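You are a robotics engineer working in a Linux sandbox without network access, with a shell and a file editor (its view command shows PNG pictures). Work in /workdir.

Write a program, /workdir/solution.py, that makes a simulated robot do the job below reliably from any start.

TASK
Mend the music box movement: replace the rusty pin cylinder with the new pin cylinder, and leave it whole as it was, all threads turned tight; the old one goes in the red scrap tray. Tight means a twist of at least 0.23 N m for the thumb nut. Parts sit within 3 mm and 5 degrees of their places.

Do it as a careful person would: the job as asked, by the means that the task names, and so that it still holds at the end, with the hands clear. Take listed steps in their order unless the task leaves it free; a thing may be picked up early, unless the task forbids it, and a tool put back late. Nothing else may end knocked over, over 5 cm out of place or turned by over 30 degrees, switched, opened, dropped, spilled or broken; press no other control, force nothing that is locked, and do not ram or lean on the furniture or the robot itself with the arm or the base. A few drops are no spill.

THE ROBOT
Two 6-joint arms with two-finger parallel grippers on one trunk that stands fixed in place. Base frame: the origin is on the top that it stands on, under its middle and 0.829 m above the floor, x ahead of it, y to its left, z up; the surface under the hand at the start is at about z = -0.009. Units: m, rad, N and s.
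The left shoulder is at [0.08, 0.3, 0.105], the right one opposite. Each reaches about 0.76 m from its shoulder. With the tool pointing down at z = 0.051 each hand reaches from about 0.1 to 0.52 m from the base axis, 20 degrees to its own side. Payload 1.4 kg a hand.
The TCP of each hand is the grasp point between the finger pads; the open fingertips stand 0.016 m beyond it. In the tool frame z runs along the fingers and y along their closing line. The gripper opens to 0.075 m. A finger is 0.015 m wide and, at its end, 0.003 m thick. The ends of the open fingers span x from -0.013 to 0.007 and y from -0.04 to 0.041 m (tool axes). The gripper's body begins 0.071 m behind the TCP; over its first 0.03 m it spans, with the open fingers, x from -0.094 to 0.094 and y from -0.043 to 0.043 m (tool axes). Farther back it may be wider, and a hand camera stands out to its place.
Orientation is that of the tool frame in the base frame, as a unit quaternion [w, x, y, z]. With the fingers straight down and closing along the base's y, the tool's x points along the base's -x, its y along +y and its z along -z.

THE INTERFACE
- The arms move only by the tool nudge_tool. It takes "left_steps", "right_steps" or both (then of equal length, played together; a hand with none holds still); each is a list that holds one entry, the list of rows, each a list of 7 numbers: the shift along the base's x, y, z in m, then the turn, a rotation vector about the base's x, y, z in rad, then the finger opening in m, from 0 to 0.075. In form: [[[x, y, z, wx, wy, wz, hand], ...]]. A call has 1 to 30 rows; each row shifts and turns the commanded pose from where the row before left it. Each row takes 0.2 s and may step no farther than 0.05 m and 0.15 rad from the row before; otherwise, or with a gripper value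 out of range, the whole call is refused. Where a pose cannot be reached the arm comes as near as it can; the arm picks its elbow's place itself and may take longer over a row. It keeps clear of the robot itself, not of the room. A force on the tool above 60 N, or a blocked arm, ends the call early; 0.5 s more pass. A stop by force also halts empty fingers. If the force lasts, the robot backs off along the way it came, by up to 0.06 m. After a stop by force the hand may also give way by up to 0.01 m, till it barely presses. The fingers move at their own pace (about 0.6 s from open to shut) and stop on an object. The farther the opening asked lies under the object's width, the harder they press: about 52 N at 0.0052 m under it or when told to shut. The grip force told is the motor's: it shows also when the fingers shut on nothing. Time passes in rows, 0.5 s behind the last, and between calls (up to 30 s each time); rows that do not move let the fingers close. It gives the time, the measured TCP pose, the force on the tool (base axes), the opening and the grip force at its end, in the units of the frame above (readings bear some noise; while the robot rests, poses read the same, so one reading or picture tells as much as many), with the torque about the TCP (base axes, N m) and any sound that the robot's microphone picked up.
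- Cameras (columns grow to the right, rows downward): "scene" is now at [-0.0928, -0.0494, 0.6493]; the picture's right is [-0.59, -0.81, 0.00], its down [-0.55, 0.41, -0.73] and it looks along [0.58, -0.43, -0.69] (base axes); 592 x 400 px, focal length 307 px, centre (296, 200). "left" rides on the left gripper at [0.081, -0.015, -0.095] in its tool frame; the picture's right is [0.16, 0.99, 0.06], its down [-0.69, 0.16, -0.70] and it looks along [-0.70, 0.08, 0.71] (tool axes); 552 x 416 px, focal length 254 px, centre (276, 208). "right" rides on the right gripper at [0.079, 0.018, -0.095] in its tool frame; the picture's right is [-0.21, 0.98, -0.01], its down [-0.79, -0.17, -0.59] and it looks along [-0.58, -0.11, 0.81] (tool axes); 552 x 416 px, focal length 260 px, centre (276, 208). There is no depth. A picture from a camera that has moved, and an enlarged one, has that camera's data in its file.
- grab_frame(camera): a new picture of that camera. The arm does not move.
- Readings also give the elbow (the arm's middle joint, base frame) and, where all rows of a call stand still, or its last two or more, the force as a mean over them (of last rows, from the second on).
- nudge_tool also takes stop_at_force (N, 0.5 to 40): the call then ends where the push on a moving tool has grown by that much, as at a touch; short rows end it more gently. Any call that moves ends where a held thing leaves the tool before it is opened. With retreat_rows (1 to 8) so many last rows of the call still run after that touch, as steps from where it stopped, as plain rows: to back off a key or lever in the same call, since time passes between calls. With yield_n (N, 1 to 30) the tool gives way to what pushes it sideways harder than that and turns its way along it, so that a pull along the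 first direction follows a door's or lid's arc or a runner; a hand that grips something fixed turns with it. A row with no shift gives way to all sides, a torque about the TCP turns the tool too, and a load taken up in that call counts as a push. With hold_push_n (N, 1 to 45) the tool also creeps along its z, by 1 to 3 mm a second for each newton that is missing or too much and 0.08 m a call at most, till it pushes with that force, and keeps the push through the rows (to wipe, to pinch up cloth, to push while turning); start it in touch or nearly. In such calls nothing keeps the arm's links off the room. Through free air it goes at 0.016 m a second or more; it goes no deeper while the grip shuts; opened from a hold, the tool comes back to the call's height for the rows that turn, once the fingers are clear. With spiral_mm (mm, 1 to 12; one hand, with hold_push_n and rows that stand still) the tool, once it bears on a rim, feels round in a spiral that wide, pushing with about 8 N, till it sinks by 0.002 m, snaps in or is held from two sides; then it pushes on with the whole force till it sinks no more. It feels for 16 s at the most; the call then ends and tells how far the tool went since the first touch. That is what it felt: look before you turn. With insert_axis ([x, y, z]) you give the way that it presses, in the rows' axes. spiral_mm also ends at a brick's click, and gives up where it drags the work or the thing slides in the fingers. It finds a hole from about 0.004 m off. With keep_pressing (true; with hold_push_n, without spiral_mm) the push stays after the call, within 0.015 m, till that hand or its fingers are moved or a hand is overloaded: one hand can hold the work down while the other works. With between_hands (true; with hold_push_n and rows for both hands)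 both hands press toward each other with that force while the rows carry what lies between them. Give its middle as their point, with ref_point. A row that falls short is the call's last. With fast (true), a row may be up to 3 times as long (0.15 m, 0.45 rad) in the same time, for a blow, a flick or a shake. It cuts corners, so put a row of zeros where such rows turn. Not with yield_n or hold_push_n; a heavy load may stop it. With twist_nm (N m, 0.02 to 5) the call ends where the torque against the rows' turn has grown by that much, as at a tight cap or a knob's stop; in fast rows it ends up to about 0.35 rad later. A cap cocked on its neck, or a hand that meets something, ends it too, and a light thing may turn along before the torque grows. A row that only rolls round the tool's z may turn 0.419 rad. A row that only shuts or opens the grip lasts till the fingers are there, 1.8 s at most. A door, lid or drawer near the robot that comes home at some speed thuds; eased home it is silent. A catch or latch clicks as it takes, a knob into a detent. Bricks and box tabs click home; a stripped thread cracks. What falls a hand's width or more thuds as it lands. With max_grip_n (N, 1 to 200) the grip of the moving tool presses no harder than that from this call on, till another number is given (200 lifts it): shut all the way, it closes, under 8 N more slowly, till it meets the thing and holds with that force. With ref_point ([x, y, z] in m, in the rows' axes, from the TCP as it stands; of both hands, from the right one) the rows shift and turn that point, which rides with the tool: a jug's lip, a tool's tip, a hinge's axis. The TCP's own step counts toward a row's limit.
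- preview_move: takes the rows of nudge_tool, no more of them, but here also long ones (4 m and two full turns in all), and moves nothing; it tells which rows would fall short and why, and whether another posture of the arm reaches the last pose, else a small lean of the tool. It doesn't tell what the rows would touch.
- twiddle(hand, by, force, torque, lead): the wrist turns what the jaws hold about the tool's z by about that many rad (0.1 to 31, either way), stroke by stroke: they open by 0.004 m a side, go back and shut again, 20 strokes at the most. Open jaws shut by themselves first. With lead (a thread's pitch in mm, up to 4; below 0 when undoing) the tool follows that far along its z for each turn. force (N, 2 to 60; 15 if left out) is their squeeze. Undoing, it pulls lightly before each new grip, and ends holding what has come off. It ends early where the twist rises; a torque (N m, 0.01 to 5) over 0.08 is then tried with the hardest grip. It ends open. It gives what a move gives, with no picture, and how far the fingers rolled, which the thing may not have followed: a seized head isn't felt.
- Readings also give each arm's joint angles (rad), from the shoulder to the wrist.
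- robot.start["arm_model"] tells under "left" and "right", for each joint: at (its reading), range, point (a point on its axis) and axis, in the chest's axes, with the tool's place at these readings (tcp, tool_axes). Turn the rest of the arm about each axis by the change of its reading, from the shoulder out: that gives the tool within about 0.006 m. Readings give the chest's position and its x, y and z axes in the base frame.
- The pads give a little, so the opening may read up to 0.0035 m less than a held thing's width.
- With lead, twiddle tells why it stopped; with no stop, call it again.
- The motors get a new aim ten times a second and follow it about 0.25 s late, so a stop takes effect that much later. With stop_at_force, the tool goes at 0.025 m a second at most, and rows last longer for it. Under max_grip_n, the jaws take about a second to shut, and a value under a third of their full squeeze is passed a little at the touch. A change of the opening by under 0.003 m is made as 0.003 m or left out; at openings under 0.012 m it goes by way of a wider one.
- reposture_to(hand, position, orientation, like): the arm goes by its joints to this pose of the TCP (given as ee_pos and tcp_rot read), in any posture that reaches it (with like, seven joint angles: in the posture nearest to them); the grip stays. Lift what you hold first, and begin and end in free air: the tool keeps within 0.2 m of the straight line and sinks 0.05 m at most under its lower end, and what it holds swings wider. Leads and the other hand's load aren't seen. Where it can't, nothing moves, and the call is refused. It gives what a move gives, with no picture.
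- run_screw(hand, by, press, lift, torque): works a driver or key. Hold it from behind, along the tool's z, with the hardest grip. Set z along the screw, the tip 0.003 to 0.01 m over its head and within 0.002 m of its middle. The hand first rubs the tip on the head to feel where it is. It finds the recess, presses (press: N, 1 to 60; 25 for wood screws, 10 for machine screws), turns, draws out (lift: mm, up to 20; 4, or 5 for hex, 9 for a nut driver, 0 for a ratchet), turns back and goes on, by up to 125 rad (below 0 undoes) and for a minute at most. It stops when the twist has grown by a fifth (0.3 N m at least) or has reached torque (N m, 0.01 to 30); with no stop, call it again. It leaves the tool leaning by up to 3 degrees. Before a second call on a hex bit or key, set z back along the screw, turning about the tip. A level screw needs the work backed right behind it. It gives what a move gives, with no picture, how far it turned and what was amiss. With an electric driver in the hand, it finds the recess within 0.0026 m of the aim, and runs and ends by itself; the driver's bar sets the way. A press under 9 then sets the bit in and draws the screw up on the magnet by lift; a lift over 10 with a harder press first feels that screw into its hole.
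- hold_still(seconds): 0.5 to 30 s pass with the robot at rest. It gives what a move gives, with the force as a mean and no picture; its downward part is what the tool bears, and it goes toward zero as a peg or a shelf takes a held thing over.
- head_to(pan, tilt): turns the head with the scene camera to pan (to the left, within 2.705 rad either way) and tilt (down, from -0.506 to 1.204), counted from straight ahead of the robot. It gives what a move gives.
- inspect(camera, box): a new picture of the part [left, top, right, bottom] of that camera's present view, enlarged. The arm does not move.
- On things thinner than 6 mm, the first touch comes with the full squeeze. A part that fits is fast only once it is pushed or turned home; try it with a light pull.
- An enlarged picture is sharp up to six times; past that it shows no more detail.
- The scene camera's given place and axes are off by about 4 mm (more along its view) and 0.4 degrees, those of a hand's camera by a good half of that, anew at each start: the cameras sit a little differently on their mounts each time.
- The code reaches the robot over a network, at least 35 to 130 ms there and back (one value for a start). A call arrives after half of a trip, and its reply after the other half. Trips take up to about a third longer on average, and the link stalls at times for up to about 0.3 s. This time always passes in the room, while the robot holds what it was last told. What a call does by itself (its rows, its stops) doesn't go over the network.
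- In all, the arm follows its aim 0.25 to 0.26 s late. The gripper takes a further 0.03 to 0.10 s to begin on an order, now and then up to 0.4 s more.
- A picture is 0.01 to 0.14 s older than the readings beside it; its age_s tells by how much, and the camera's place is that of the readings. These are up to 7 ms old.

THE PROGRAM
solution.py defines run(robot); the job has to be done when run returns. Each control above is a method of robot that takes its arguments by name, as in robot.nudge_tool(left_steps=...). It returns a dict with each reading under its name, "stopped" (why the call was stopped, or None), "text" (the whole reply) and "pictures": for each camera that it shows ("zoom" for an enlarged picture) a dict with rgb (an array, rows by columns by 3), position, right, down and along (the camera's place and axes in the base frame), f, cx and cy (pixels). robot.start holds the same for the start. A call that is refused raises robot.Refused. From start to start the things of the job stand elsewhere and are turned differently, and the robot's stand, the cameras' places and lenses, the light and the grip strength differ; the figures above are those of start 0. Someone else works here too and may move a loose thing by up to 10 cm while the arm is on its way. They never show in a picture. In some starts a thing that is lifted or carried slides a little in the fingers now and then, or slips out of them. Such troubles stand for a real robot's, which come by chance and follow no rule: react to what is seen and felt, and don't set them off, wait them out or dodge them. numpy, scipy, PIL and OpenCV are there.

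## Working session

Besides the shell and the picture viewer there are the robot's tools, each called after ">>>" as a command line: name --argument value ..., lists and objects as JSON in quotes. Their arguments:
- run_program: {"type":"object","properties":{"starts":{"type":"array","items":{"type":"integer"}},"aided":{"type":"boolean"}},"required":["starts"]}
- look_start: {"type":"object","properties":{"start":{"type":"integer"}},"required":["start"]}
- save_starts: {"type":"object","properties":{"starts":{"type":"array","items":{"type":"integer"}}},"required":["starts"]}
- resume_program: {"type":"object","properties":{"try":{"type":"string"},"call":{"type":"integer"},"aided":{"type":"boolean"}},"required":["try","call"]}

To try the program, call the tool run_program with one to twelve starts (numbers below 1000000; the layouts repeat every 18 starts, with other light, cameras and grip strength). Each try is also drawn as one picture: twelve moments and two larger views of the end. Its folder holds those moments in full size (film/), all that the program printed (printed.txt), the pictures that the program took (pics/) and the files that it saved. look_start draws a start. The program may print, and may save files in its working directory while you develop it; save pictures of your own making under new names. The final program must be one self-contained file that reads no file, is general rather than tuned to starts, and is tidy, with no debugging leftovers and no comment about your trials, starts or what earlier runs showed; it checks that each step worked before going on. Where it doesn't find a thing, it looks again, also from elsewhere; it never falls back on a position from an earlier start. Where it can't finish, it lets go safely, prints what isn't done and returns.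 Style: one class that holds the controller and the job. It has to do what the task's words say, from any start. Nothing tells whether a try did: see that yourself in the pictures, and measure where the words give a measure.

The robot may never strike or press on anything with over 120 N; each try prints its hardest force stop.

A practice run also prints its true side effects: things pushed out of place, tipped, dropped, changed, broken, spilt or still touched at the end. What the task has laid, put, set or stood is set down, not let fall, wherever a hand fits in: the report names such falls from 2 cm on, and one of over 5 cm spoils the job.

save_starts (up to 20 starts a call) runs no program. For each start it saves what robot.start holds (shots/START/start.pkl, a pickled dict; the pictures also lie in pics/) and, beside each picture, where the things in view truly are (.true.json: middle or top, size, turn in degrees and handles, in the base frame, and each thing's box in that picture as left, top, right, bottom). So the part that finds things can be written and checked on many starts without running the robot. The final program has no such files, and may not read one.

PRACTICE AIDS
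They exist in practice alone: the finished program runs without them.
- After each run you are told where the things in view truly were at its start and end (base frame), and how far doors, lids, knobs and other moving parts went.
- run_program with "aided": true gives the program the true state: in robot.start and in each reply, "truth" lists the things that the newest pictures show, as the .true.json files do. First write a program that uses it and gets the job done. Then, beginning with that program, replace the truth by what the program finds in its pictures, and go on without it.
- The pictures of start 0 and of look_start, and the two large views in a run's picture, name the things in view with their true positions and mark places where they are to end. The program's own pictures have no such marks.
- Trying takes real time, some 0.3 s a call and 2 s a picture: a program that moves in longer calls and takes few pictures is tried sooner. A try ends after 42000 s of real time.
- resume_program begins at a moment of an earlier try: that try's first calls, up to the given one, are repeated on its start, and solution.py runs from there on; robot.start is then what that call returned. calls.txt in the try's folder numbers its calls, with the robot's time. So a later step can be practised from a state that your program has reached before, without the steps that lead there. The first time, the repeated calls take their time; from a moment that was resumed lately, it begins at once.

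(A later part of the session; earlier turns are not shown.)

```bash
cd /workdir && ls && cat mk.sh && wc -l src/*.py && cat exp.py && echo ------- && cat exp_full.py
```

```text
__pycache__
devlib.py
exp.py
exp_full.py
lg
lgs
mk.sh
pics
runs
shots
solution.py
src
start0
tools
#!/bin/bash
cd /workdir; cat src/a_geom.py src/b_parts.py src/c_job.py src/d_job.py src/z_dev.py exp.py > solution.py; python3 -m py_compile solution.py; date
  423 src/a_geom.py
   53 src/b_parts.py
  465 src/c_job.py
  514 src/d_job.py
  133 src/x_core.py
    9 src/y_setup.py
   80 src/z_dev.py
 1677 total
def run(robot):
    j=Dev(robot); rng=np.random.default_rng(int(abs(robot.start['right_ee_pos'][0])*1e5+abs(robot.start['left_ee_pos'][2])*1e7))
    try:
        j.survey(); j.use('right')
        for name in (*NUTS,'keeper',*CYLINDERS):
            try:
                j.mark(j.take_off,name)
                if name in NUTS: j.undo(name)
                elif name=='new cylinder': j.fetch(name)
                else: j.pick_up(name,j.best_arm(j.plan_grip,name))
                grip=j.hand_for(name,np.eye(4))
                goal=j.hand_for(name,j.seat(name)) if name=='new cylinder' else pose(j.frame('tray')[:3,3],j.frame('hand')) if name in CYLINDERS else j.parking(name,grip,[yaw_of(j.frame('movement'))],np.empty((0,3)))@grip
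                rows=j.way(j.above(j.frame('hand')),shifted(j.above(goal),0,[*rng.normal(0,.2,2),0]))
                k=rng.integers(1,len(rows)) if name!='new cylinder' else rng.integers(len(rows)//2,len(rows)+1)
                local=j.things[name][1]; j.note(name,j.frame(name),'room')
                j.play([*rows[:k-1],j.opening(name),*rows[k-1:k+1]],fast=True); j.note(name,j.frame('hand')@local)
                last=j.frame(name); j.arm.opening=.07
                key={'keeper':'keeper','rusty cylinder':'rusty','new cylinder':'new pin'}.get(name,'nut')
                for off in ((0,0,0),(-.05,.04,0)):
                    j.hover(shifted(last,off)); j.look(); n0=j.n
                    j.look([*last[:2,3],.02],.06+PARTS[name].end)
                    ts=sorted([t for t in j.truth if key in t['name'] and 'centre' in t],key=lambda t:length(np.array(t['centre'])-[*last[:2,3],0])+(t['centre'][2]>.055))
                    j.look(np.array(ts[0]['centre']),.02+PARTS[name].end)
                    j.log('DROP',name,n0,'from',carry(inverse(j.frame('movement')),last[:3,3])*1000,'at',*[(carry(inverse(j.frame('movement')),t['centre'])*1000,t['yaw'],t['tilt']) for t in ts])
            except (LookupError,RuntimeError) as e:
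                j.log('SKIP',name,e); j.play([.05])
                for h in j.held(): j.note(h,j.frame(h),'room')
    finally: j.finish()
-------
def run(robot):
    j=Dev(robot)
    try:
        j.work(); j.tell()
        if j.done==10:
            name=NUTS[1]; a,b=j.sweep(name); h=max(a,(a+b)/2-.3); j.reach(name,j.nut_grip(name,h)); j.bear_down(name,h); M=[]
            for _ in range(12): j.play(j.rolls(0.025)); M.append(j.reading('moment')[2])
            j.log('LOOSEN',M); j.play([j.ease(),.038],fast=True); j.travel(j.arm.home)
    finally: j.finish()
```

```bash
cd /workdir && cat src/a_geom.py src/b_parts.py
```

```text
from contextlib import suppress
from itertools import groupby
from types import SimpleNamespace

import cv2
import numpy as np
from scipy.spatial import KDTree
from scipy.spatial.transform import Rotation

MM = 0.001
UP = np.array([0.0, 0.0, 1.0])
TONES = np.float32([[0.33, 1.2, 0.4], [0.34, -1.2, 0.4], [0.33, 0, -0.8]])  # rgb to grey, red-green, yellow-blue


# ---------------------------------------------------------------- poses

def turn(vector):
    return Rotation.from_rotvec(vector).as_matrix()


def turn_of(matrix):
    return Rotation.from_matrix(matrix[:3, :3]).as_rotvec()


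def pose(place=(0, 0, 0), axes=None):
    out = np.eye(4)
    out[:3, 3] = place
    if axes is not None:
        out[:3, :3] = axes[:3, :3]
    return out


def flat(place, yaw):
    return pose(place, turn(yaw * UP))


def inverse(frame):
    return pose(-frame[:3, :3].T @ frame[:3, 3], frame[:3, :3].T)


def carry(frame, points):
    return np.asarray(points, float) @ frame[:3, :3].T + frame[:3, 3]


def shifted(frame, shift, spin=(0, 0, 0)):
    return pose(frame[:3, 3] + shift, turn(spin) @ frame[:3, :3])


def between(start, end):
    """Shift and rotation vector, in base axes, that lead from one pose to the other."""
    return np.r_[end[:3, 3] - start[:3, 3], turn_of(end[:3, :3] @ start[:3, :3].T)]


def yaw_of(frame):
    """Heading of a frame, taken from its y axis."""
    return np.arctan2(-frame[0, 1], frame[1, 1])


def wrap(angle, period=2 * np.pi):
    return (angle + period / 2) % period - period / 2


def second(pair):
    return pair[1]


def length(vector):
    return np.linalg.norm(vector, axis=-1)


def unit(vector):
    return vector / np.maximum(length(vector)[..., None], 1e-12)


# ---------------------------------------------------------------- shapes

def prism(*rings):
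    """Convex solid through rings of corners (mm): its planes, and its edges with their two faces' normals."""
    rings = np.asarray(rings, float) * MM
    nexts, count = np.roll(rings, -1, 1), rings.shape[1]
    cap = np.tile(np.cross(rings[0], nexts[0]).sum(0), (1, count, 1))
    normals = unit(np.vstack([cap, np.cross(nexts[1:] - rings[:-1], rings[1:] - nexts[:-1]), cap]))
    on = np.vstack([rings[:1], (rings[1:] + nexts[1:] + rings[:-1] + nexts[:-1]) / 4, rings[-1:]])
    normals *= np.sign(np.sum(normals * (on - rings.mean((0, 1))), 2))[..., None]
    around = np.stack([rings, nexts, normals[:-1], normals[1:]], 2)
    upward = np.stack([rings[:-1], rings[1:], normals[1:-1], np.roll(normals[1:-1], 1, 1)], 2)
    faces = slice(count - 1, 1 - count)
    return {"normals": normals.reshape(-1, 3)[faces], "offsets": np.sum(normals * on, 2).ravel()[faces],
            "edges": np.vstack([around, upward]).reshape(-1, 4, 3), "corners": rings.reshape(-1, 3)}


def oblong(x0, x1, y0, y1, z):
    return [(x0, y0, z), (x1, y0, z), (x1, y1, z), (x0, y1, z)]


def box(x0, x1, y0, y1, z0, z1):
    return prism(oblong(x0, x1, y0, y1, z0), oblong(x0, x1, y0, y1, z1))


def open_box(x, y, height, wall):
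    """A floor and four walls that reach x and y from the origin."""
    return [box(-x, x, -y, y, 0, wall), *[box(s * x, s * (x - wall), -y, y, 0, height) for s in (-1, 1)],
            *[box(-x, x, s * y, s * (y - wall), 0, height) for s in (-1, 1)]]


def rounded_box(x0, x1, y0, y1, z0, z1, radius):
    quarter = np.linspace(0, np.pi / 2, 4)
    angles = np.concatenate([quarter + k * np.pi / 2 for k in (2, 3, 0, 1)])
    rings = []
    for z, lifts in ((z0 + radius, quarter - np.pi / 2), (z1 - radius, quarter)):
        middles = np.repeat(oblong(x0 + radius, x1 - radius, y0 + radius, y1 - radius, z), 4, 0)
        for lift in 0.9 * lifts:
            rings.append(middles + radius * np.c_[np.cos(lift) * np.cos(angles), np.cos(lift) * np.sin(angles),
                                                  np.full(16, np.sin(lift))])
    return prism(*rings)


def circle(a, b, radius, level):
    count = 48 if radius > 8 else 20
    angles = np.arange(count) * 2 * np.pi / count
    radius = radius * (1 + (np.pi / count) ** 2 / 3)
    return np.c_[a + radius * np.cos(angles), b + radius * np.sin(angles), np.full(count, level)]


def post(x, y, radius, z0, z1):
    return prism(circle(x, y, radius, z0), circle(x, y, radius, z1))


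def roller(x, z, radius, y0, y1):
    return prism(circle(x, z, radius, y0)[:, [0, 2, 1]], circle(x, z, radius, y1)[:, [0, 2, 1]])


def scaled(shape, scale):
    return [{"normals": s["normals"], "offsets": s["offsets"] * scale, "corners": s["corners"] * scale,
             "edges": s["edges"] * np.array([scale, scale, 1, 1])[:, None]} for s in shape]


def placed(shape, frame):
    """A shape moved to a pose."""
    axes = frame[:3, :3].T
    return [{"normals": s["normals"] @ axes, "offsets": s["offsets"] + s["normals"] @ axes @ frame[:3, 3],
             "edges": s["edges"] @ axes + np.outer([1, 1, 0, 0], frame[:3, 3]), "corners": carry(frame, s["corners"])}
            for s in shape]


def lattice(x, y, step=0.005):
    """Level points within x and y of the origin."""
    return np.mgrid[-x:x + 1e-6:step, -y:y + 1e-6:step, :1].reshape(3, -1).T


def corners(shape, frame):
    return carry(frame, np.concatenate([solid["corners"] for solid in shape]))


def skin(shape, spacing=0.005):
    """Points spread along the edges of a shape."""
    ends = np.concatenate([solid["edges"][:, :2] for solid in shape])
    points = np.concatenate([np.linspace(a, b, 2 + int(length(b - a) / spacing)) for a, b in ends])
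    return points[np.unique(np.round(points / (0.6 * spacing)), axis=0, return_index=True)[1]]


def clearance(points, bodies):
    """How near each set of points comes to the bodies, whose solids count as boxes."""
    gap = np.full(points.shape[:-2], 1.0)
    for shape, frame in bodies:
        local = carry(inverse(frame), points)
        for solid in shape:
            outside = np.maximum(solid["corners"].min(0) - local, local - solid["corners"].max(0))
            gap = np.minimum(gap, (length(np.maximum(outside, 0)) + np.minimum(outside.max(-1), 0)).min(-1))
    return gap


def hidden(points, eye, bodies):
    """Which points lie behind any of the bodies, each a (shape, pose), as seen from the eye."""
    out = np.zeros(len(points), bool)
    for shape, frame in bodies:
        back = inverse(frame)
        start = carry(back, points)
        rays = unit(carry(back, eye) - start)
        for solid in shape:
            middle = solid["corners"].mean(0)
            reach = length(solid["corners"] - middle).max()
            near = np.flatnonzero(~out & (length(np.cross(middle - start, rays)) < reach))
            room = solid["offsets"] - 0.03 * MM - start[near] @ solid["normals"].T
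            rate = rays[near] @ solid["normals"].T + 1e-12
            enter = np.where(rate < 0, room / rate, 0).max(1, initial=0)
            out[near] = enter < np.where(rate > 0, room / rate, np.inf).min(1, initial=np.inf)
    return out


# ---------------------------------------------------------------- pictures

def make_view(picture, camera=None):
    if camera is None:
        camera = pose(picture["position"], Rotation.from_matrix(
            np.c_[picture["right"], picture["down"], picture["along"]]).as_matrix())
    rgb = np.asarray(picture["rgb"], np.uint8)
    tones = cv2.GaussianBlur(rgb.astype(np.float32), (0, 0), 0.7) @ TONES
    return {"rgb": rgb, "tones": tones, "camera": camera, "f": picture["f"],
            "centre": np.array([picture["cx"] - 0.5, picture["cy"] - 0.5]), "size": np.array(rgb.shape[1::-1])}


def project(view, points):
    local = carry(inverse(view["camera"]), points)
    return view["centre"] + view["f"] * local[..., :2] / np.maximum(local[..., 2:], 0.01)


def on_level(view, pixels, height):
    """Where the rays of these pixels meet a level plane."""
    flat_rays = (np.asarray(pixels, float) - view["centre"]) / view["f"]
    rays = np.concatenate([flat_rays, np.ones_like(flat_rays[..., :1])], -1) @ view["camera"][:3, :3].T
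    eye = view["camera"][:3, 3]
    return eye + rays * (height - eye[2]) / np.minimum(rays[..., 2:], -0.02)


def within(view, pixels, margin=3):
    return np.all((pixels > margin) & (pixels < view["size"] - 1 - margin), -1)


def shown(view, points, bodies):
    """Which points lie in the picture, and not behind any of the bodies."""
    inside = within(view, project(view, points))
    inside[inside] = ~hidden(points[inside], view["camera"][:3, 3], bodies)
    return inside


def pick(image, pixels):
    pixels = np.float32(pixels)
    rows = pixels.reshape(len(pixels), -1, 2)
    got = cv2.remap(image, rows[..., 0], rows[..., 1], cv2.INTER_LINEAR, borderMode=cv2.BORDER_REPLICATE)
    return got.reshape(pixels.shape[:-1] + image.shape[2:])


def outline(view, shape, frame, others=(), spacing=4):
    """Points along the edges of a shape that the view shows, and the edges' directions, in the shape's axes."""
    edges = np.concatenate([solid["edges"] for solid in shape])
    eye = carry(inverse(frame), view["camera"][:3, 3])
    facing = np.sum(edges[:, 2:] * (eye - edges[:, :1]), 2) > 0
    sharp = np.sum(edges[:, 2] * edges[:, 3], 1) < 0.7
    keep = (facing[:, 0] ^ facing[:, 1]) | (sharp & facing[:, 0])
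    ends = project(view, carry(frame, edges[:, :2]))
    spans = np.minimum(length(ends[:, 1] - ends[:, 0]), 1500) * keep
    total = np.cumsum(spans)
    marks = np.arange(spacing / 2, total[-1], spacing)
    index = np.searchsorted(total, marks)
    along = edges[index, 1] - edges[index, 0]
    share = ((total[index] - marks) / spans[index])[:, None]
    points = edges[index, 1] - along * share
    proud = points + 0.02 * MM * (edges[index, 2] + edges[index, 3])
    keep = shown(view, carry(frame, proud), [(shape, frame), *others])
    outline.last = (index[keep], share[keep])  # DEV
    return points[keep], unit(along[keep])


def across(view, points, directions):
    """Pixels of edge points, and the edges' normals in the picture."""
    pixels = project(view, points)
    along = unit(project(view, points + 0.1 * MM * directions) - pixels)
    return pixels, np.c_[-along[:, 1], along[:, 0]]


def nearest_edges(view, pixels, normals, reach):
    """For each edge point, the distance along its normal to the likeliest edge, and that edge's weight."""
    steps = np.arange(-np.ceil(reach) - 2, np.ceil(reach) + 3)
    line = pixels[:, None] + steps[:, None] * normals[:, None]
    side = 1.5 * np.c_[-normals[:, 1], normals[:, 0]][:, None]
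    profile = sum(pick(view["tones"], line + k * side) for k in (-1, 0, 1)) / 3
    slope = length(profile[:, 2:] - profile[:, :-2])
    before, here, after = slope[:, :-2], slope[:, 1:-1], slope[:, 2:]
    contrast = here / (profile[:, 2:-2, 0] + 40)
    strength = contrast ** 2 / (contrast ** 2 + 0.1 ** 2) * ((here >= before) & (here > after))
    best = np.argmax(strength * (1 + contrast) * np.exp(-(steps[2:-2] / reach) ** 2), 1)
    at = np.arange(len(best)), best
    fine = (before[at] - after[at]) / np.minimum(2 * (before[at] + after[at] - 2 * here[at]), -1e-6)
    return steps[2:-2][best] + np.clip(fine, -0.5, 0.5), strength[at]


def fit(views, shape, guess, leeway, others=(), reaches=(8, 5, 3, 2), start=None):
    """Moves a shape till its edges lie on the pictures' edges.

    leeway: how far the guess may be off along and about each base axis.
    Returns the pose and the share of the outline that the pictures bear out.
    """
    frame, stiff, support = guess if start is None else start, np.diag(1 / np.square(leeway)), 0.0
    for reach in reaches:
        matches = []
        for view in views:
            points, directions = outline(view, shape, frame, others)
            if len(points) >= 8:
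                pixels, normals = across(view, carry(frame, points), directions @ frame[:3, :3].T)
                offset, weight = nearest_edges(view, pixels, normals, reach)
                matches.append((view, points, pixels + offset[:, None] * normals, normals, weight))
        if not matches:
            return frame, 0.0
        for _ in range(5):
            matrix, pull, borne = stiff.copy(), stiff @ between(frame, guess), []
            for view, points, targets, normals, weight in matches:
                world = carry(frame, points)
                local = carry(inverse(view["camera"]), world)
                miss = np.sum((targets - project(view, world)) * normals, 1)
                slope = np.c_[normals, -np.sum(normals * local[:, :2], 1) / local[:, 2]]
                slope = slope * view["f"] / local[:, 2:] @ view["camera"][:3, :3].T
                rows = np.c_[slope, np.cross(world - frame[:3, 3], slope)]
                trust = 0.2 * weight / (1 + (miss / (0.4 * reach)) ** 2) ** 2
                matrix += rows.T @ (rows * trust[:, None])
                pull += rows.T @ (trust * miss)
                borne.append(weight * np.exp(-(miss / 1.5) ** 2))
            step = np.linalg.solve(matrix, pull)
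            frame = shifted(frame, step[:3], step[3:])
        support = float(np.concatenate(borne).mean())
    return frame, support


def edge_maps(view):
    """For eight directions, how clearly an edge runs across each (half-size picture)."""
    if "maps" not in view:
        tones = view["tones"]
        gx, gy = (cv2.Sobel(tones, -1, k, 1 - k) / (4 * (tones[..., :1] + 40)) for k in (1, 0))
        xx, xy, yy = (cv2.pyrDown(np.sum(a * b, 2)) for a, b in ((gx, gx), (gx, gy), (gy, gy)))
        view["maps"] = []
        for angle in np.arange(8) * np.pi / 8:
            c, s = np.float32([np.cos(2 * angle), np.sin(2 * angle)])
            clear = np.maximum((xx - yy) * c + 2 * xy * s, 0) / (xx + yy + 1e-9)
            strength = clear ** 3 * (xx + yy) / (xx + yy + 0.08 ** 2)
            view["maps"].append(cv2.GaussianBlur(strength, (0, 0), 0.7))
    return view["maps"]


def best_shifts(view, pixels, normals, radius, count):
    """The shifts in the picture that lay most of the edge points on edges: (score, shift) pairs."""
    r = max(1, int(radius / 2))
    maps = [cv2.copyMakeBorder(m, r, r, r, r, cv2.BORDER_CONSTANT, value=0.1) for m in edge_maps(view)]
    bins = np.round(np.arctan2(normals[:, 1], normals[:, 0]) * 8 / np.pi).astype(int) % 8
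    votes = np.zeros((2 * r + 1, 2 * r + 1), np.float32)
    for (u, v), k in zip(np.round(pixels / 2).astype(int), bins):
        votes += maps[k][v:v + 2 * r + 1, u:u + 2 * r + 1]
    found = []
    for _ in range(count):
        _, score, _, at = cv2.minMaxLoc(votes)
        found.append((score / len(pixels), 2.0 * (np.array(at) - r)))
        cv2.circle(votes, at, 3, 0, -1)
    return found


def search(view, shape, guesses, radius, others=(), count=3, level=True):
    """The best starting poses within radius (m) of the guesses, shifted on the level or across the view."""
    found = []
    for guess in guesses:
        points, directions = outline(view, shape, guess, others, 5)
        if len(points) < 8:
            continue
        world = carry(guess, points)
        middle = world.mean(0)
        per_pixel = carry(inverse(view["camera"]), middle)[2] / view["f"]
        pixels, normals = across(view, world, directions @ guess[:3, :3].T)
        for score, shift in best_shifts(view, pixels, normals, min(radius / per_pixel, 400), count):
            if level:
                move = on_level(view, project(view, middle) + shift, middle[2]) - middle
            else:
                move = view["camera"][:3, :2] @ shift * per_pixel
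            found.append((score, shifted(guess, move)))
    return [frame for _, frame in sorted(found, key=lambda pair: -pair[0])[:count]]


def best_fit(view, shape, starts, leeway, others, guess=None):
    """Fits from each start, and refines the best. Without a guess, each start is its own."""
    fits = [(*fit([view], shape, s if guess is None else guess, leeway, others, (8, 5, 3), s), s) for s in starts]
    if not fits:
        return guess, 0.0
    found, _, start = max(fits, key=second)
    return fit([view], shape, start if guess is None else guess, leeway, others, (5, 3, 2), found)


def standing_out(view, shape, middle, yaws, known, grounds, count=4):
    """Level poses round the middle at which something of this shape differs from the grounds, the best first.

    known: bodies to pass over. grounds: for each kind of ground, points that mostly show it.
    """
    step, reach = 0.002, 90
    cells = np.moveaxis(np.mgrid[-reach:reach + 1, -reach:reach + 1, :1], 0, -1)[:, :, 0] * step + middle
    points = cells + shape[0]["corners"].mean(0) * UP
    tints = np.log(np.float32(view["rgb"]) + 20) @ (TONES * np.float32([0.4, 1, 1]))
    odd = np.ones(cells.shape[:2])
    for ground in grounds:
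        ground = ground[shown(view, ground, known)]
        if len(ground) > 5:
            tint = np.median(pick(tints, project(view, ground)), 0)
            odd = np.minimum(odd, np.maximum(length(pick(tints, project(view, points)) - tint) / 0.2 - 0.8, 0))
    odd[~shown(view, points.reshape(-1, 3), known).reshape(odd.shape)] = 0.25
    top = pick(view["rgb"], project(view, points))  # DEV
    scores = []
    for yaw in yaws:
        plan = np.zeros((91, 91))
        for solid in shape:
            rim = np.int32(np.round(carry(flat(0, yaw), solid["corners"])[:, 1::-1] / step) + 45)
            cv2.fillConvexPoly(plan, cv2.convexHull(rim), 1)
        ring = cv2.dilate(plan, np.ones((9, 9))) - cv2.dilate(plan, np.ones((3, 3)))
        scores.append(cv2.filter2D(odd, -1, plan / plan.sum() - 0.7 * ring / ring.sum()))
    best, found = np.max(scores, 0), []
    while len(found) < count and best.max() > 0.4:
        column, row = cv2.minMaxLoc(best)[3]
        standing_out.scores = ([] if not found else standing_out.scores) + [round(float(best.max()), 2)]; standing_out.maps = top, odd  # DEV
        found.append(flat(cells[row, column], yaws[np.argmax([score[row, column] for score in scores])]))
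        cv2.circle(best, (column, row), 14, 0, -1)
    return found


def green(rgb):
    red, leaf, blue = np.moveaxis(np.float32(rgb), -1, 0)
    return (leaf > 1.04 * red) & (leaf > 0.92 * blue) & (blue > 0.4 * leaf)


def patches(view, mask, height):
    """The mask's patches laid on a level plane: pose, width and length of the oblong round each, and its area."""
    mask = cv2.morphologyEx(np.uint8(mask), cv2.MORPH_OPEN, np.ones((2, 2)))
    found = []
    for contour in cv2.findContours(mask, cv2.RETR_EXTERNAL, cv2.CHAIN_APPROX_SIMPLE)[0]:
        if cv2.arcLength(contour, True) > 80:
            hull = cv2.convexHull(np.float32(on_level(view, contour[:, 0], height)[:, :2]))
            middle, size, angle = cv2.minAreaRect(hull)
            yaw = wrap(np.radians(angle) + (size[0] > size[1]) * np.pi / 2, np.pi)
            found.append((flat((*middle, height), yaw), *sorted(size), cv2.contourArea(hull)))
    return found


# ---------------------------------------------------------------- the parts, in mm at their nominal size
# The movement's axes: origin on its underside midway between the studs, x away from the comb, y away from the key.

SIDES = (-1, 1)
MOVEMENT = [
    rounded_box(-55.35, 44.9, -81.2, 81.2, 0.4, 18.9, 3.35), box(-47.5, 39.9, -73.9, 73.9, 21.1, 21.2),  # base
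    box(-41.9, -29.15, -27.1, 31, 21.2, 33.7), box(-29.15, -9.5, -27.1, 31, 32.5, 33.7),  # comb
    *[post(-35.25, y, 2.75, 33.7, 34.3) for y in (-15.3, 19)], post(27.3, -26, 11, 21.2, 34),  # screws, spring drum
    *[solid for s in SIDES for solid in (
        post(0, 63 * s, 6.65, 21.2, 46.2),  # pillar and stud
        prism(*[circle(0, 63 * s, r, z) for r, z in ((2.85, 46.2), (2.85, 60.8), (1.95, 62.35))]),
        box(-8.35, 26.6, 40.4 * s, 49.6 * s, 21.2, 39.6), box(-8.3, 8.3, 51.35 * s, 55.2 * s, 21.2, 45.9),  # bearing
        box(-8.35, -3.45, 40.4 * s, 49.6 * s, 39.6, 45.9), box(3.45, 26.6, 40.4 * s, 49.6 * s, 39.6, 45.9))]]
KEEPER = [
    box(17.15, 28.5, -39.3, 39.3, 0, 4.2), post(22.85, 0, 5.5, 4.2, 19.2),
    *[solid for s in SIDES for solid in (
        box(-10.45, 10.45, 39.3 * s, 72.45 * s, 0, 4.2), box(10.45, 28.5, 39.3 * s, 50.4 * s, 0, 4.2),
        post(0, 63 * s, 3.7, 3, 4.21))]]
CYLINDER = [roller(0, 0, 11.4, -30.45, 33.3), roller(0, 0, 13.5, -35.5, -30.45), roller(0, 0, 2.8, -50, 50)]
NUT = [post(0, 0, 11.95, -9.55, 0), post(0, 0, 5.4, -12.5, -9.55), post(0, 0, 3.1, -12.51, 0.01)]
BOARD = [
    box(-100, 100, -190.5, 190.5, -7.5, -0.5), box(-93.6, 93.6, -184.2, 184.2, -0.1, 0),  # plank, green mat
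    *[solid for s in SIDES for solid in (  # the new cylinder's cradle
        box(39.5, 56.6, -119.4 + 39.2 * s, -119.4 + 48.6 * s, 0, 19.3),
        box(39.5, 44.7, -119.4 + 39.2 * s, -119.4 + 48.6 * s, 19.3, 26.3),
        box(51.4, 56.6, -119.4 + 39.2 * s, -119.4 + 48.6 * s, 19.3, 26.3),
        box(39.5, 56.6, -119.4 + 51.1 * s, -119.4 + 55.2 * s, 0, 26.4))]]
KEY = [box(5, 43, -110, -81, 0, 24)]
BEHIND = [box(135, 400, -400, 400, 0, 100)]  # room left for whatever stands behind the board
TIPS = np.array([-1.5, 0, 16]) * MM  # the middle of the fingertips in the tool's axes
WRIST = np.array([-46, 0, -165]) * MM  # where the wrist's axes meet


def part(**measures):
    return SimpleNamespace(**{name: np.multiply(value, MM) for name, value in measures.items()})


def fingers(opening, ends_only=False):
    """The fingers, and the gripper's body, in the tool's axes."""
    half, solids = opening / 2 / MM, []
    for s in SIDES:
        rings = [oblong(x0, x1, s * (half + y0), s * (half + y1), z) for x0, x1, y0, y1, z in (
            (-6.8, 4.8, 0, 3, 16), (-30.3, 5.4, 0.7, 7.5, -11.2), (-46.6, 5.4, 2, 15.3, -30), (-55, 6, 2, 32, -71))]
        tip, middle, root = (prism(a, b) for a, b in zip(rings, rings[1:]))
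        solids += [{**tip, "edges": tip["edges"][np.r_[0:4, 8:12]]}, {**middle, "edges": middle["edges"][8:]}]
        solids += [] if ends_only else [root]
    return solids + ([] if ends_only else [box(-80, 5, -50, 50, -110, -68)])


def hand_down(yaw):
    return turn(yaw * UP) @ np.diag([-1.0, 1.0, -1.0])
```

```bash
cd /workdir && cat src/c_job.py
```

```text
# ---------------------------------------------------------------- the job

NUTS = ("key side nut", "far side nut")
CYLINDERS = ("rusty cylinder", "new cylinder")
SHAPES = {"board": BOARD, "movement": MOVEMENT, "keeper": KEEPER,
          **dict.fromkeys(NUTS, NUT), **dict.fromkeys(CYLINDERS, CYLINDER)}
# seat: a part's place in the movement; loose: how far over that it rests unscrewed; way_in: the heights through which
# it is lowered; end: how far from its middle it bears; lying: its height on the mat; tips: where the fingertips go;
# width: what is then between them.
PARTS = {
    "keeper": part(seat=(0, 0, 46.4), loose=0, way_in=(21, 8, -3), end=63, lying=0, tips=(22.85, 0, 8.2), width=11),
    **{name: part(seat=(0, 63 * s, 63.3), loose=5.75, way_in=(17, 2.5), end=0, lying=12.5, tips=(0, 0, -8), width=23.9)
       for name, s in zip(NUTS, SIDES)},
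    **{name: part(seat=(0, 0, 42.4), loose=0, way_in=(11, -3), end=45, lying=12.3, tips=(0, 0, -5.5), width=22.8)
       for name in CYLINDERS}}
CRADLE = np.array([48.2, -119.3, 22.2]) * MM
PITCH = 1 * MM / (2 * np.pi)  # the threads' rise for each radian
TIGHT, TWIST = 0.28, 0.44  # N m over the twist of a free nut: the least that is taken as tight, and what is tried for
ROLL = 2.04  # how far the wrist is rolled either way
CLEAR = 0.112  # the hand's height over the mat on its ways
SEEN = 0.5  # the share of an outline that a picture has to bear out
PLAY = np.array([5, 11, 0, -14, 10, 11, 9]) * 1e-3  # how far friction lets each joint trail (rad)
DOUBT = np.array([1, 1, 0, 1, 4, 4, 4, 1, 1, 1])  # how far each joint, and the arm's foot along x, y, z, may read wrong
REST = np.zeros(6)


def rise(height):
    return np.r_[height * UP, 0, 0, 0]


def error_effects(jacobian):
    """The tool's shift and turn for an error in each of the doubtful readings."""
    return np.c_[jacobian, np.eye(6, 3)] * DOUBT


class Repair:
    def __init__(self, robot):
        self.robot = robot
        self.arms = {side: SimpleNamespace(side=side, model=robot.start["arm_model"][side], offsets=0 * DOUBT,
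                                           lens=make_view(robot.start["pictures"][side]), opening=0.06, ready=False)
                     for side in ("right", "left")}
        self.arm = self.arms["right"]
        self.take(robot.start)
        for arm in self.arms.values():
            arm.aim, arm.home = arm.read, shifted(arm.read, (-0.08, 0, 0.02))
            arm.mount = arm.given_mount = inverse(arm.read) @ arm.lens["camera"]
        self.scene = make_view(robot.start["pictures"]["scene"])
        self.things = {}  # name: what holds it, and its pose there
        self.scale, self.mat, self.tray, self.first_place = 1.0, 0.004, None, None

    # ------------------------------------------------------------ the arms

    def take(self, reply):
        self.reply = reply
        for side, arm in self.arms.items():
            axes = Rotation.from_quat(np.roll(reply[side + "_tcp_rot"], -1)).as_matrix()
            arm.read = pose(reply[side + "_ee_pos"], axes)
            arm.jacobian = self.chain(arm.model, reply[side + "_joint angles"])[1]

    def reading(self, name):
        return self.reply[f"{self.arm.side}_{name}"]

    def chain(self, model, angles):
        """The tool's pose at these joint angles, and its shift and turn for a turn of each joint."""
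        frame, axes, points = pose(self.reply["chest position"]), [], []
        turns = turn(np.subtract(angles, model["at"])[:, None] * model["axis"])
        for axis, point, spin in zip(model["axis"], model["point"], turns):
            axes.append(frame[:3, :3] @ axis)
            points.append(carry(frame, point))
            frame = frame @ pose(point - spin @ point, spin)
        tool = frame @ pose(model["tcp"], np.transpose(model["tool_axes"]))
        return tool, np.c_[np.cross(axes, tool[:3, 3] - points), axes].T

    def outward(self, frame):
        return frame[:2, 3] - self.arm.model["point"][0][:2]

    def bearing(self, frame):
        """The heading at which the wrist has as much room to roll either way."""
        return np.arctan2(*self.outward(frame)[::-1])

    def error(self, jacobian):
        """The shift and turn from the pose as read to the true one, in a posture with this jacobian."""
        return np.reshape(error_effects(jacobian) @ self.arm.offsets, (2, 3))

    def believe(self, hand):
        """Takes this as the hand's true pose."""
        change = np.linalg.pinv(error_effects(self.arm.jacobian)) @ between(self.frame("hand"), hand)
        self.arm.offsets = self.arm.offsets + change

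    def heading(self, frame):
        return self.bearing(frame) + wrap(yaw_of(frame) - self.bearing(frame))

    def roll(self, frame):
        return self.heading(frame) - self.bearing(frame @ pose(WRIST))

    def posture(self, frame):
        """With the hand truly at this pose: what the arm reads, its jacobian, and whether it gets there."""
        model = self.arm.model
        limits = 0.99 * np.transpose(model["range"])
        angles = np.array([self.bearing(frame @ pose(WRIST)), *model["at"][1:6], -self.roll(frame)])
        for _ in range(10):
            angles = np.clip(angles, *limits)
            tool, jacobian = self.chain(model, angles)
            read = shifted(frame, *-self.error(jacobian))
            miss = between(tool, read)
            if length(miss) < 0.001:
                return read, jacobian, length(self.outward(read)) > 0.165
            angles = angles + np.clip(np.linalg.pinv(jacobian) @ miss, -0.5, 0.5)
        return read, jacobian, False

    def as_read(self, frame):
        return self.posture(frame)[0]

    def reaches(self, frame):
        return self.posture(frame)[2]

    def feasible(self, frame):
        """The pose with the wrist rolled no farther than it goes, and leant outward as far as the arm needs."""
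        roll = self.roll(self.as_read(frame))
        frame = shifted(frame, 0, (np.clip(roll, -ROLL, ROLL) - roll) * UP)
        if length(self.outward(frame)) < 0.3:
            return frame
        axis = np.cross([*unit(self.outward(frame)), 0], UP)
        return next(filter(self.reaches, (shifted(frame, 0, a * axis) for a in np.arange(0, 0.7, 0.04))), frame)

    # ------------------------------------------------------------ moving

    def play(self, rows, **options):
        """Runs rows, each a step of the hand or a new opening of the fingers. Tells why they stopped."""
        arm, steps = self.arm, []
        aim, opening = arm.aim, arm.opening
        for row in rows:
            if np.isscalar(row):
                opening, row = row, REST
            steps.append([*map(float, row), float(opening)])
            aim = shifted(aim, row[:3], row[3:])
        self.take(self.robot.nudge_tool(**{arm.side + "_steps": [steps]}, **options))
        astray = self.reply["stopped"] or "out of reach" in self.reply["text"]
        arm.aim, arm.opening = arm.read if astray else aim, opening
        for name in self.held():
            if self.reading("opening") < 0.5 * PARTS[name].width:
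                self.note(name, self.frame(name), "room")
                raise LookupError(f"the {name} slipped out of the fingers")
        return self.reply["stopped"]

    def way(self, *goals, pace=0.03):
        """Rows that lead the hand through these poses."""
        aims, start = [self.arm.aim], self.frame("aim")
        for end in goals:
            roll = self.heading(end) - self.heading(start)
            shift, lean = np.split(between(shifted(start, 0, roll * UP), end), 2)
            count = int(np.ceil(max(1, length(shift) / pace, (abs(roll) + length(lean)) / (10 * pace))))
            for share in np.arange(1, count + 1) / count:
                frame = shifted(shifted(start, share * shift, share * roll * UP), 0, share * lean)
                aims.append(self.as_read(self.feasible(frame)))
            start = end
        steps = [between(a, b) for a, b in zip(aims, aims[1:])]
        return [part for step in steps for n in [1 + int(length(step[3:]) / 0.33)] for part in [step / n] * n]

    def quiver(self, frame, first=2.2, count=10):
        """Rows of a fading to and fro at this pose, which frees the joints from their friction."""
        swings = np.r_[0, np.linspace(first, 0.8, count) * (-1) ** np.arange(count, 0, -1), 0]
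        return list(np.outer(np.diff(swings), self.posture(frame)[1] @ PLAY))

    def go(self, *goals, pace=0.03):
        rows = self.way(*goals, pace=pace)
        while rows and not self.play(rows[:30], fast=True):
            del rows[:30]

    def above(self, frame):
        return shifted(frame, max(self.mat + CLEAR - frame[2, 3], 0) * UP)

    def travel(self, goal):
        """Up, across and down to a pose in free air. What the hand misses by, beyond friction, is an error in its aim."""
        self.go(self.above(self.frame("hand")), self.above(goal), goal)
        miss = self.ease()[:3]
        if length(self.reading("ft_force")) < 10:
            self.arm.aim = shifted(self.arm.aim, miss - np.clip(miss, -0.007, 0.007))

    def ease(self):
        """A row that takes all push and twist off the hand."""
        return between(self.arm.aim, self.arm.read)

    def settle(self, goal, tolerance=1.3 * MM):
        """Brings the hand to rest at a pose. Unless something is in the way, the miss shows where it really aims."""
        for _ in range(3):
            self.play(self.way(goal) + self.quiver(goal), fast=True)
            miss = self.ease()
            self.log('settle', miss[:3] * 1000, np.degrees(miss[3:]), 'F%.1f' % length(self.reading("ft_force")))  # DEV
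            if length(self.reading("ft_force")) > 4 and length(miss[:3]) > 0.003:
                return
            self.arm.aim = shifted(self.arm.aim, np.clip(0.6 * miss[:3], -0.003, 0.003), 0.5 * miss[3:])
            if length(between(self.frame("hand"), goal)[:3] * [1, 1, 0.5]) < tolerance:
                return

    def glide(self, height):
        """Straight up or down, slowly, and quivering so that the hand keeps to the line."""
        goal = shifted(self.frame("aim"), height * UP)
        rows = self.way(goal, pace=max(0.002, abs(height) / 25)) + [REST] * 2
        self.play(np.add(rows, self.quiver(goal, 1.0, len(rows) - 1)), fast=True)

    def hover(self, frame):
        self.travel(self.above(pose(frame[:3, 3], hand_down(self.bearing(frame)))))

    def use(self, side):
        """Goes on with that arm. At first it learns how its camera sits and how far its joints read wrong."""
        if self.arm.side != side and self.arm.ready:
            self.travel(self.arm.home)
        self.arm = self.arms[side]
        if not self.arm.ready:
            self.hover(self.frame("movement"))
            self.calibrate()
            self.overlook()
            self.arm.ready = True

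    # ------------------------------------------------------------ where things are

    @staticmethod
    def need(result, trouble):
        if not result:
            raise RuntimeError(trouble)
        return result

    def frame(self, name):
        if name == "room":
            return np.eye(4)
        if name in ("hand", "aim"):
            return shifted(self.arm.read if name == "hand" else self.arm.aim, *self.error(self.arm.jacobian))
        holder, local = self.things[name]
        return self.frame(holder) @ local

    def holder(self, name):
        return self.things[name][0]

    def held(self):
        return [name for name in self.things if self.holder(name) == "hand"]

    def note(self, name, frame, holder=None):
        holder = holder or self.holder(name)
        self.things[name] = holder, inverse(self.frame(holder)) @ frame

    def shape(self, name):
        return self.tray if name == "tray" else scaled(SHAPES[name], self.scale)

    def seat(self, name, height=0.0):
        return self.frame("movement") @ pose(PARTS[name].seat * self.scale + height * UP)

    def level(self, name):
        frame = self.frame(name)
        return flat(frame[:3, 3], yaw_of(frame))

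    def height(self, name):
        """How far a part is over its seat."""
        return self.frame(name)[2, 3] - self.seat(name)[2, 3]

    def misfit(self, name, target):
        """Shift and turn from a part to a target, without the turn of a round part about its own axis."""
        frame = self.frame(name)
        miss = between(frame, target)
        if name != "keeper":
            axis = 2 if name in NUTS else 1
            miss[3:] = np.cross(frame[:3, axis], target[:3, axis])
        return miss

    def bodies(self, *but):
        return [(self.shape(name), self.frame(name)) for name in self.things if name not in but]

    def screens(self, name):
        """What may hide a thing."""
        return self.bodies(name, "board", "tray") + [(fingers(self.reading("opening")), self.frame("hand"))]

    def obstacles(self, *but):
        return self.bodies("board", *but) + [(self.shape("board")[2:] + BEHIND, self.frame("board")),
                                             (scaled(KEY, self.scale), self.frame("movement"))]

    # ------------------------------------------------------------ seeing

    def look(self, points=None, margin=0.008, scene=False):
        """A new picture, enlarged to these points."""
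        arm = self.arm
        lens = self.scene if scene else {**arm.lens, "camera": self.frame("hand") @ arm.mount}
        pixels = np.array([[0, 0], lens["size"]])
        if points is not None:
            around = np.reshape(points, (-1, 1, 3)) + margin * np.array(oblong(-1, 1, -1, 1, 0))
            pixels = np.clip(project(lens, around.reshape(-1, 3)), *pixels)
        size = np.round(lens["size"] * np.clip(np.max(np.ptp(pixels, axis=0) / lens["size"]), 1 / 6, 1))
        corner = np.clip(np.round((pixels.max(0) + pixels.min(0) - size) / 2), 0, lens["size"] - size)
        reply = self.robot.inspect(camera="scene" if scene else arm.side, box=[int(v) for v in (*corner, *corner + size)])
        view = make_view(reply["pictures"]["zoom"])
        if not scene:
            arm.read = view["camera"] @ inverse(arm.given_mount)
            view["camera"] = self.frame("hand") @ arm.mount
        return view

    def face(self, point):
        x, y, z = point - self.scene["camera"][:3, 3]
        self.take(self.robot.head_to(pan=float(np.arctan2(y, x)), tilt=float(min(np.arctan2(-z, np.hypot(x, y)), 1.2))))
        self.take(self.robot.hold_still(seconds=0.5))
        self.scene = make_view(self.robot.grab_frame(camera="scene")["pictures"]["scene"])

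    def calibrate(self):
        """Finds the camera's place on the hand from how it sees the fingers."""
        shape = fingers(self.reading("opening"), True)
        view = {**self.look(corners(shape, self.frame("hand")), 0.004), "camera": self.arm.given_mount}
        starts = search(view, shape, [np.eye(4)], 0.008, level=False)
        found, support = best_fit(view, shape, starts, [0.003] * 3 + [1e-5] * 3, (), np.eye(4))
        self.log('calib', found[:3, 3] * 1000, round(support, 2))  # DEV
        if support > 0.4:
            self.arm.mount = inverse(found) @ self.arm.given_mount

    def match(self, view, name, leeway):
        """The pose near the known one at which the view shows a thing best, and how well it shows there."""
        shape, known = self.shape(name), self.frame(name)
        ray = unit(known[:3, 3] - view["camera"][:3, 3])
        found, support = known, 0.0
        for share in (1, 0.4, 0.25):
            spins = np.linspace(-1, 1, 5 + 2 * int(share * leeway[5] / 0.08)) if leeway[5] > 0.04 else [0]
            guesses = [shifted(found, share * depth * leeway[2] * ray, share * spin * leeway[5] * UP)
                       for depth in (-2, -1, 0, 1, 2) for spin in spins]
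            self.note(name, found)
            others = self.screens(name)
            starts = search(view, shape, guesses, 3 * share * leeway[0], others, 3 if share == 1 else 5, False)
            found, support = max((found, support), best_fit(view, shape, starts, leeway, others, known), key=second)
            if not 0.3 < support < SEEN + 0.12:
                break
        self.note(name, known)
        d = between(known, found); self.log(name[:8], d[:3] * 1000, np.degrees(d[3:]), 'S%.2f' % support + '*' * (share < 1), 'hand', (inverse(self.frame("hand")) @ found)[:3, 3] * 1000)  # DEV
        return found, support

    def sight(self, shift=0.004, lean=0.015):
        """Looks at the movement. It stands level, so what differs in height and lean is the arm's error.

        When an arm sees it for the first time, all that differs is taken as that arm's error.
        """
        view = self.look(corners(self.shape("movement"), self.frame("movement")), 2.5 * shift)
        found, support = self.match(view, "movement", np.repeat([shift, lean], 3))
        if support < SEEN + 0.15:
            wider = self.match(view, "movement", [0.012, 0.012, shift, 2 * lean, 2 * lean, 0.4])
            found, support = max((found, support), wider, key=second)
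        if support < SEEN + 0.06:
            return None
        if self.arm.ready:
            self.note("movement", flat((*found[:2, 3], self.mat), yaw_of(found)))
        self.believe(self.frame("movement") @ inverse(found) @ self.frame("hand"))
        view["camera"] = self.frame("hand") @ self.arm.mount
        return view

    def overlook(self):
        """Looks at the movement from above. If it is gone from there, the head's camera looks for it."""
        for _ in range(3):
            self.hover(self.frame("movement") @ pose((-0.02, 0, 0)))
            view = self.sight(0.008, 0.02 if self.arm.ready else 0.06)
            if view:
                return view
            self.travel(self.arm.home)
            self.find_movement()
        raise RuntimeError("the hand's camera does not show the movement")

    def measure(self, name, view=None, shift=0.002, lean=0.002, yaw=0.02):
        """Corrects a part's pose from a picture. Tells how well it showed, or 0 if it did not."""
        own = view is None
        view = view or self.look(corners(self.shape(name), self.frame(name)), 0.004 + 3 * shift)
        leeway = [shift, shift, min(shift, 0.003), lean, lean, 0.001 if name in NUTS else yaw]
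        found, support = self.match(view, name, leeway)
        if support < SEEN:
            return 0.0
        if own and self.holder(name) == "movement":
            slide = between(self.frame(name), found)[:3] * [1, 1, 0]
            self.note("movement", shifted(self.frame("movement"), slide))
        self.note(name, found)
        return support

    # ------------------------------------------------------------ finding

    def find_mat(self):
        for side in (-0.15, 0.25, -0.5):
            self.face(np.array([0.33, side, 0]))
            mats = [patch for patch in patches(self.scene, green(cv2.blur(self.scene["rgb"], (3, 3))), self.mat)
                    if 0.1 < patch[1] < 0.3 and 0.15 < patch[2] < 0.6 and length(patch[0][:2, 3]) < 0.65]
            if mats:
                return max(mats, key=lambda patch: patch[3])[0]
        raise RuntimeError("the repair board is not in sight")

    def find_movement(self):
        """Finds the movement on the mat with the head's camera, and its size from the height that it seems to have."""
        mat, shape = self.find_mat(), self.shape("movement")
        for name in self.things:
            if self.holder(name) == "movement":
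                shape = shape + placed(self.shape(name), self.things[name][1])
        leeway = [0.02, 0.02, 0.03, 0.005, 0.005, 0.1]
        spots = [mat @ pose((x, y, 0)) for x in (-0.05, 0.05) for y in np.arange(-2, 3) * 0.1]
        for yaws in (np.arange(-3, 4) * 0.1, np.arange(63) * 0.1):
            view = self.look(carry(mat, oblong(-0.13, 0.2, -0.26, 0.26, 0)), scene=True)
            starts = search(view, shape, [spot @ flat(0, yaw) for spot in spots for yaw in yaws], 0.06, count=6)
            found, support = best_fit(view, shape, starts, leeway, ())
            self.log('scene movement', found[:3, 3] * 1000, round(support, 2))  # DEV
            view = self.look(corners(shape, found), 0.015, scene=True)
            eye = view["camera"][:3, 3]
            guesses = [shifted(found, share * (found[:3, 3] - eye)) for share in (-0.03, -0.015, 0, 0.015, 0.03)]
            found, support = best_fit(view, shape, search(view, shape, guesses, 0.01, level=False), leeway, ())
            self.log('scene movement', found[:3, 3] * 1000, round(support, 2))  # DEV
            if support > SEEN:
                share = (eye[2] - self.mat) / (eye[2] - found[2, 3])
                self.note("movement", flat(eye + share * (found[:3, 3] - eye), yaw_of(found)), "room")
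                return share
        raise RuntimeError("the movement is not in sight")

    def find_board(self):
        mat, shape, others = self.find_mat(), self.shape("board"), self.bodies("board")
        for yaws in (np.arange(-3, 4) * 0.015, np.arange(-30, 31) * 0.02):
            view = self.look(carry(mat, oblong(-0.13, 0.15, -0.26, 0.26, 0)), scene=True)
            guesses = [mat @ flat(0, end + yaw) @ pose((0, y, 0))
                       for y in (-0.06, -0.02, 0.02, 0.06) for end in (0, np.pi) for yaw in yaws]
            starts = search(view, shape, guesses, 0.03, others, 6)
            found, support = best_fit(view, shape, starts, [0.01, 0.01, 0.002, 0.005, 0.005, 0.03], others)
            self.log('scene board', found[:3, 3] * 1000, np.degrees([yaw_of(found)]), round(support, 2))  # DEV
            if support > SEEN:
                break
        self.need(support > 0.6 * SEEN, "the repair board's edges are not in sight")
        self.note("board", flat((*found[:2, 3], self.mat), yaw_of(found)), "room")
        return view

    def spot_tray(self, view):
        """Looks for a red patch of the tray's size. How red it shows depends on the camera, so several hues are tried."""
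        hue, saturation, _ = cv2.split(cv2.cvtColor(np.float32(cv2.blur(view["rgb"], (3, 3))), cv2.COLOR_RGB2HSV))
        trays = [(frame, width, span) for limit in range(-4, 24, 3)
                 for frame, width, span, area in patches(view, ((hue + 30) % 360 < limit + 30) & (saturation > 0.4),
                                                         self.mat + 0.014)
                 if 0.055 < width < 0.098 and 0.11 < span < 0.175 and area > 0.88 * width * span
                 and length(frame[:2, 3] - self.frame("board")[:2, 3]) < 0.28
                 and length(frame[:2, 3] - self.frame("movement")[:2, 3]) > 0.07]
        self.log('tray', len(trays), [np.r_[t[0][:2, 3] * 1000, np.degrees(yaw_of(t[0])), t[1] * 1000, t[2] * 1000] for t in trays[len(trays) // 2:][:1]])  # DEV
        if trays:
            frame, width, span = trays[len(trays) // 2]
            self.tray = open_box(width / 2 / MM, span / 2 / MM, 17, 3)
            self.note("tray", flat((*frame[:2, 3], self.mat), yaw_of(frame)), "room")
        return bool(trays)

    def lookouts(self, name):
        """Hovers where a thing was seen last, then over the board and round it."""
        spots = [self.frame(name)] if name in self.things else []
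        spots += [self.frame("board") @ pose((x, y, 0)) for x, y in (
            (-0.03, -0.11), (0.06, -0.11), (-0.06, 0.08), (0.04, 0.08), (-0.02, -0.2), (-0.13, 0))]
        for spot in spots:
            span = length(self.outward(spot))
            self.hover(shifted(spot, [*self.outward(spot) * (np.clip(span, 0.2, 0.4) / span - 1), 0]))
            yield spot

    def find_tray(self):
        for _ in self.lookouts("tray"):
            if self.spot_tray(self.look()) or self.spot_tray(self.look(self.frame("board")[:3, 3], 0.25, scene=True)):
                return
        raise RuntimeError("the scrap tray is not in sight")

    def survey(self):
        for name in ("keeper", "rusty cylinder", *NUTS):
            self.things[name] = "movement", pose(PARTS[name].seat)
        self.scale *= self.find_movement()
        for name in ("keeper", "rusty cylinder", *NUTS):
            self.note(name, self.seat(name))
        self.first_place = self.frame("movement")
        self.spot_tray(self.find_board())
        self.note("new cylinder", self.frame("board") @ pose(CRADLE * self.scale), "room")
```

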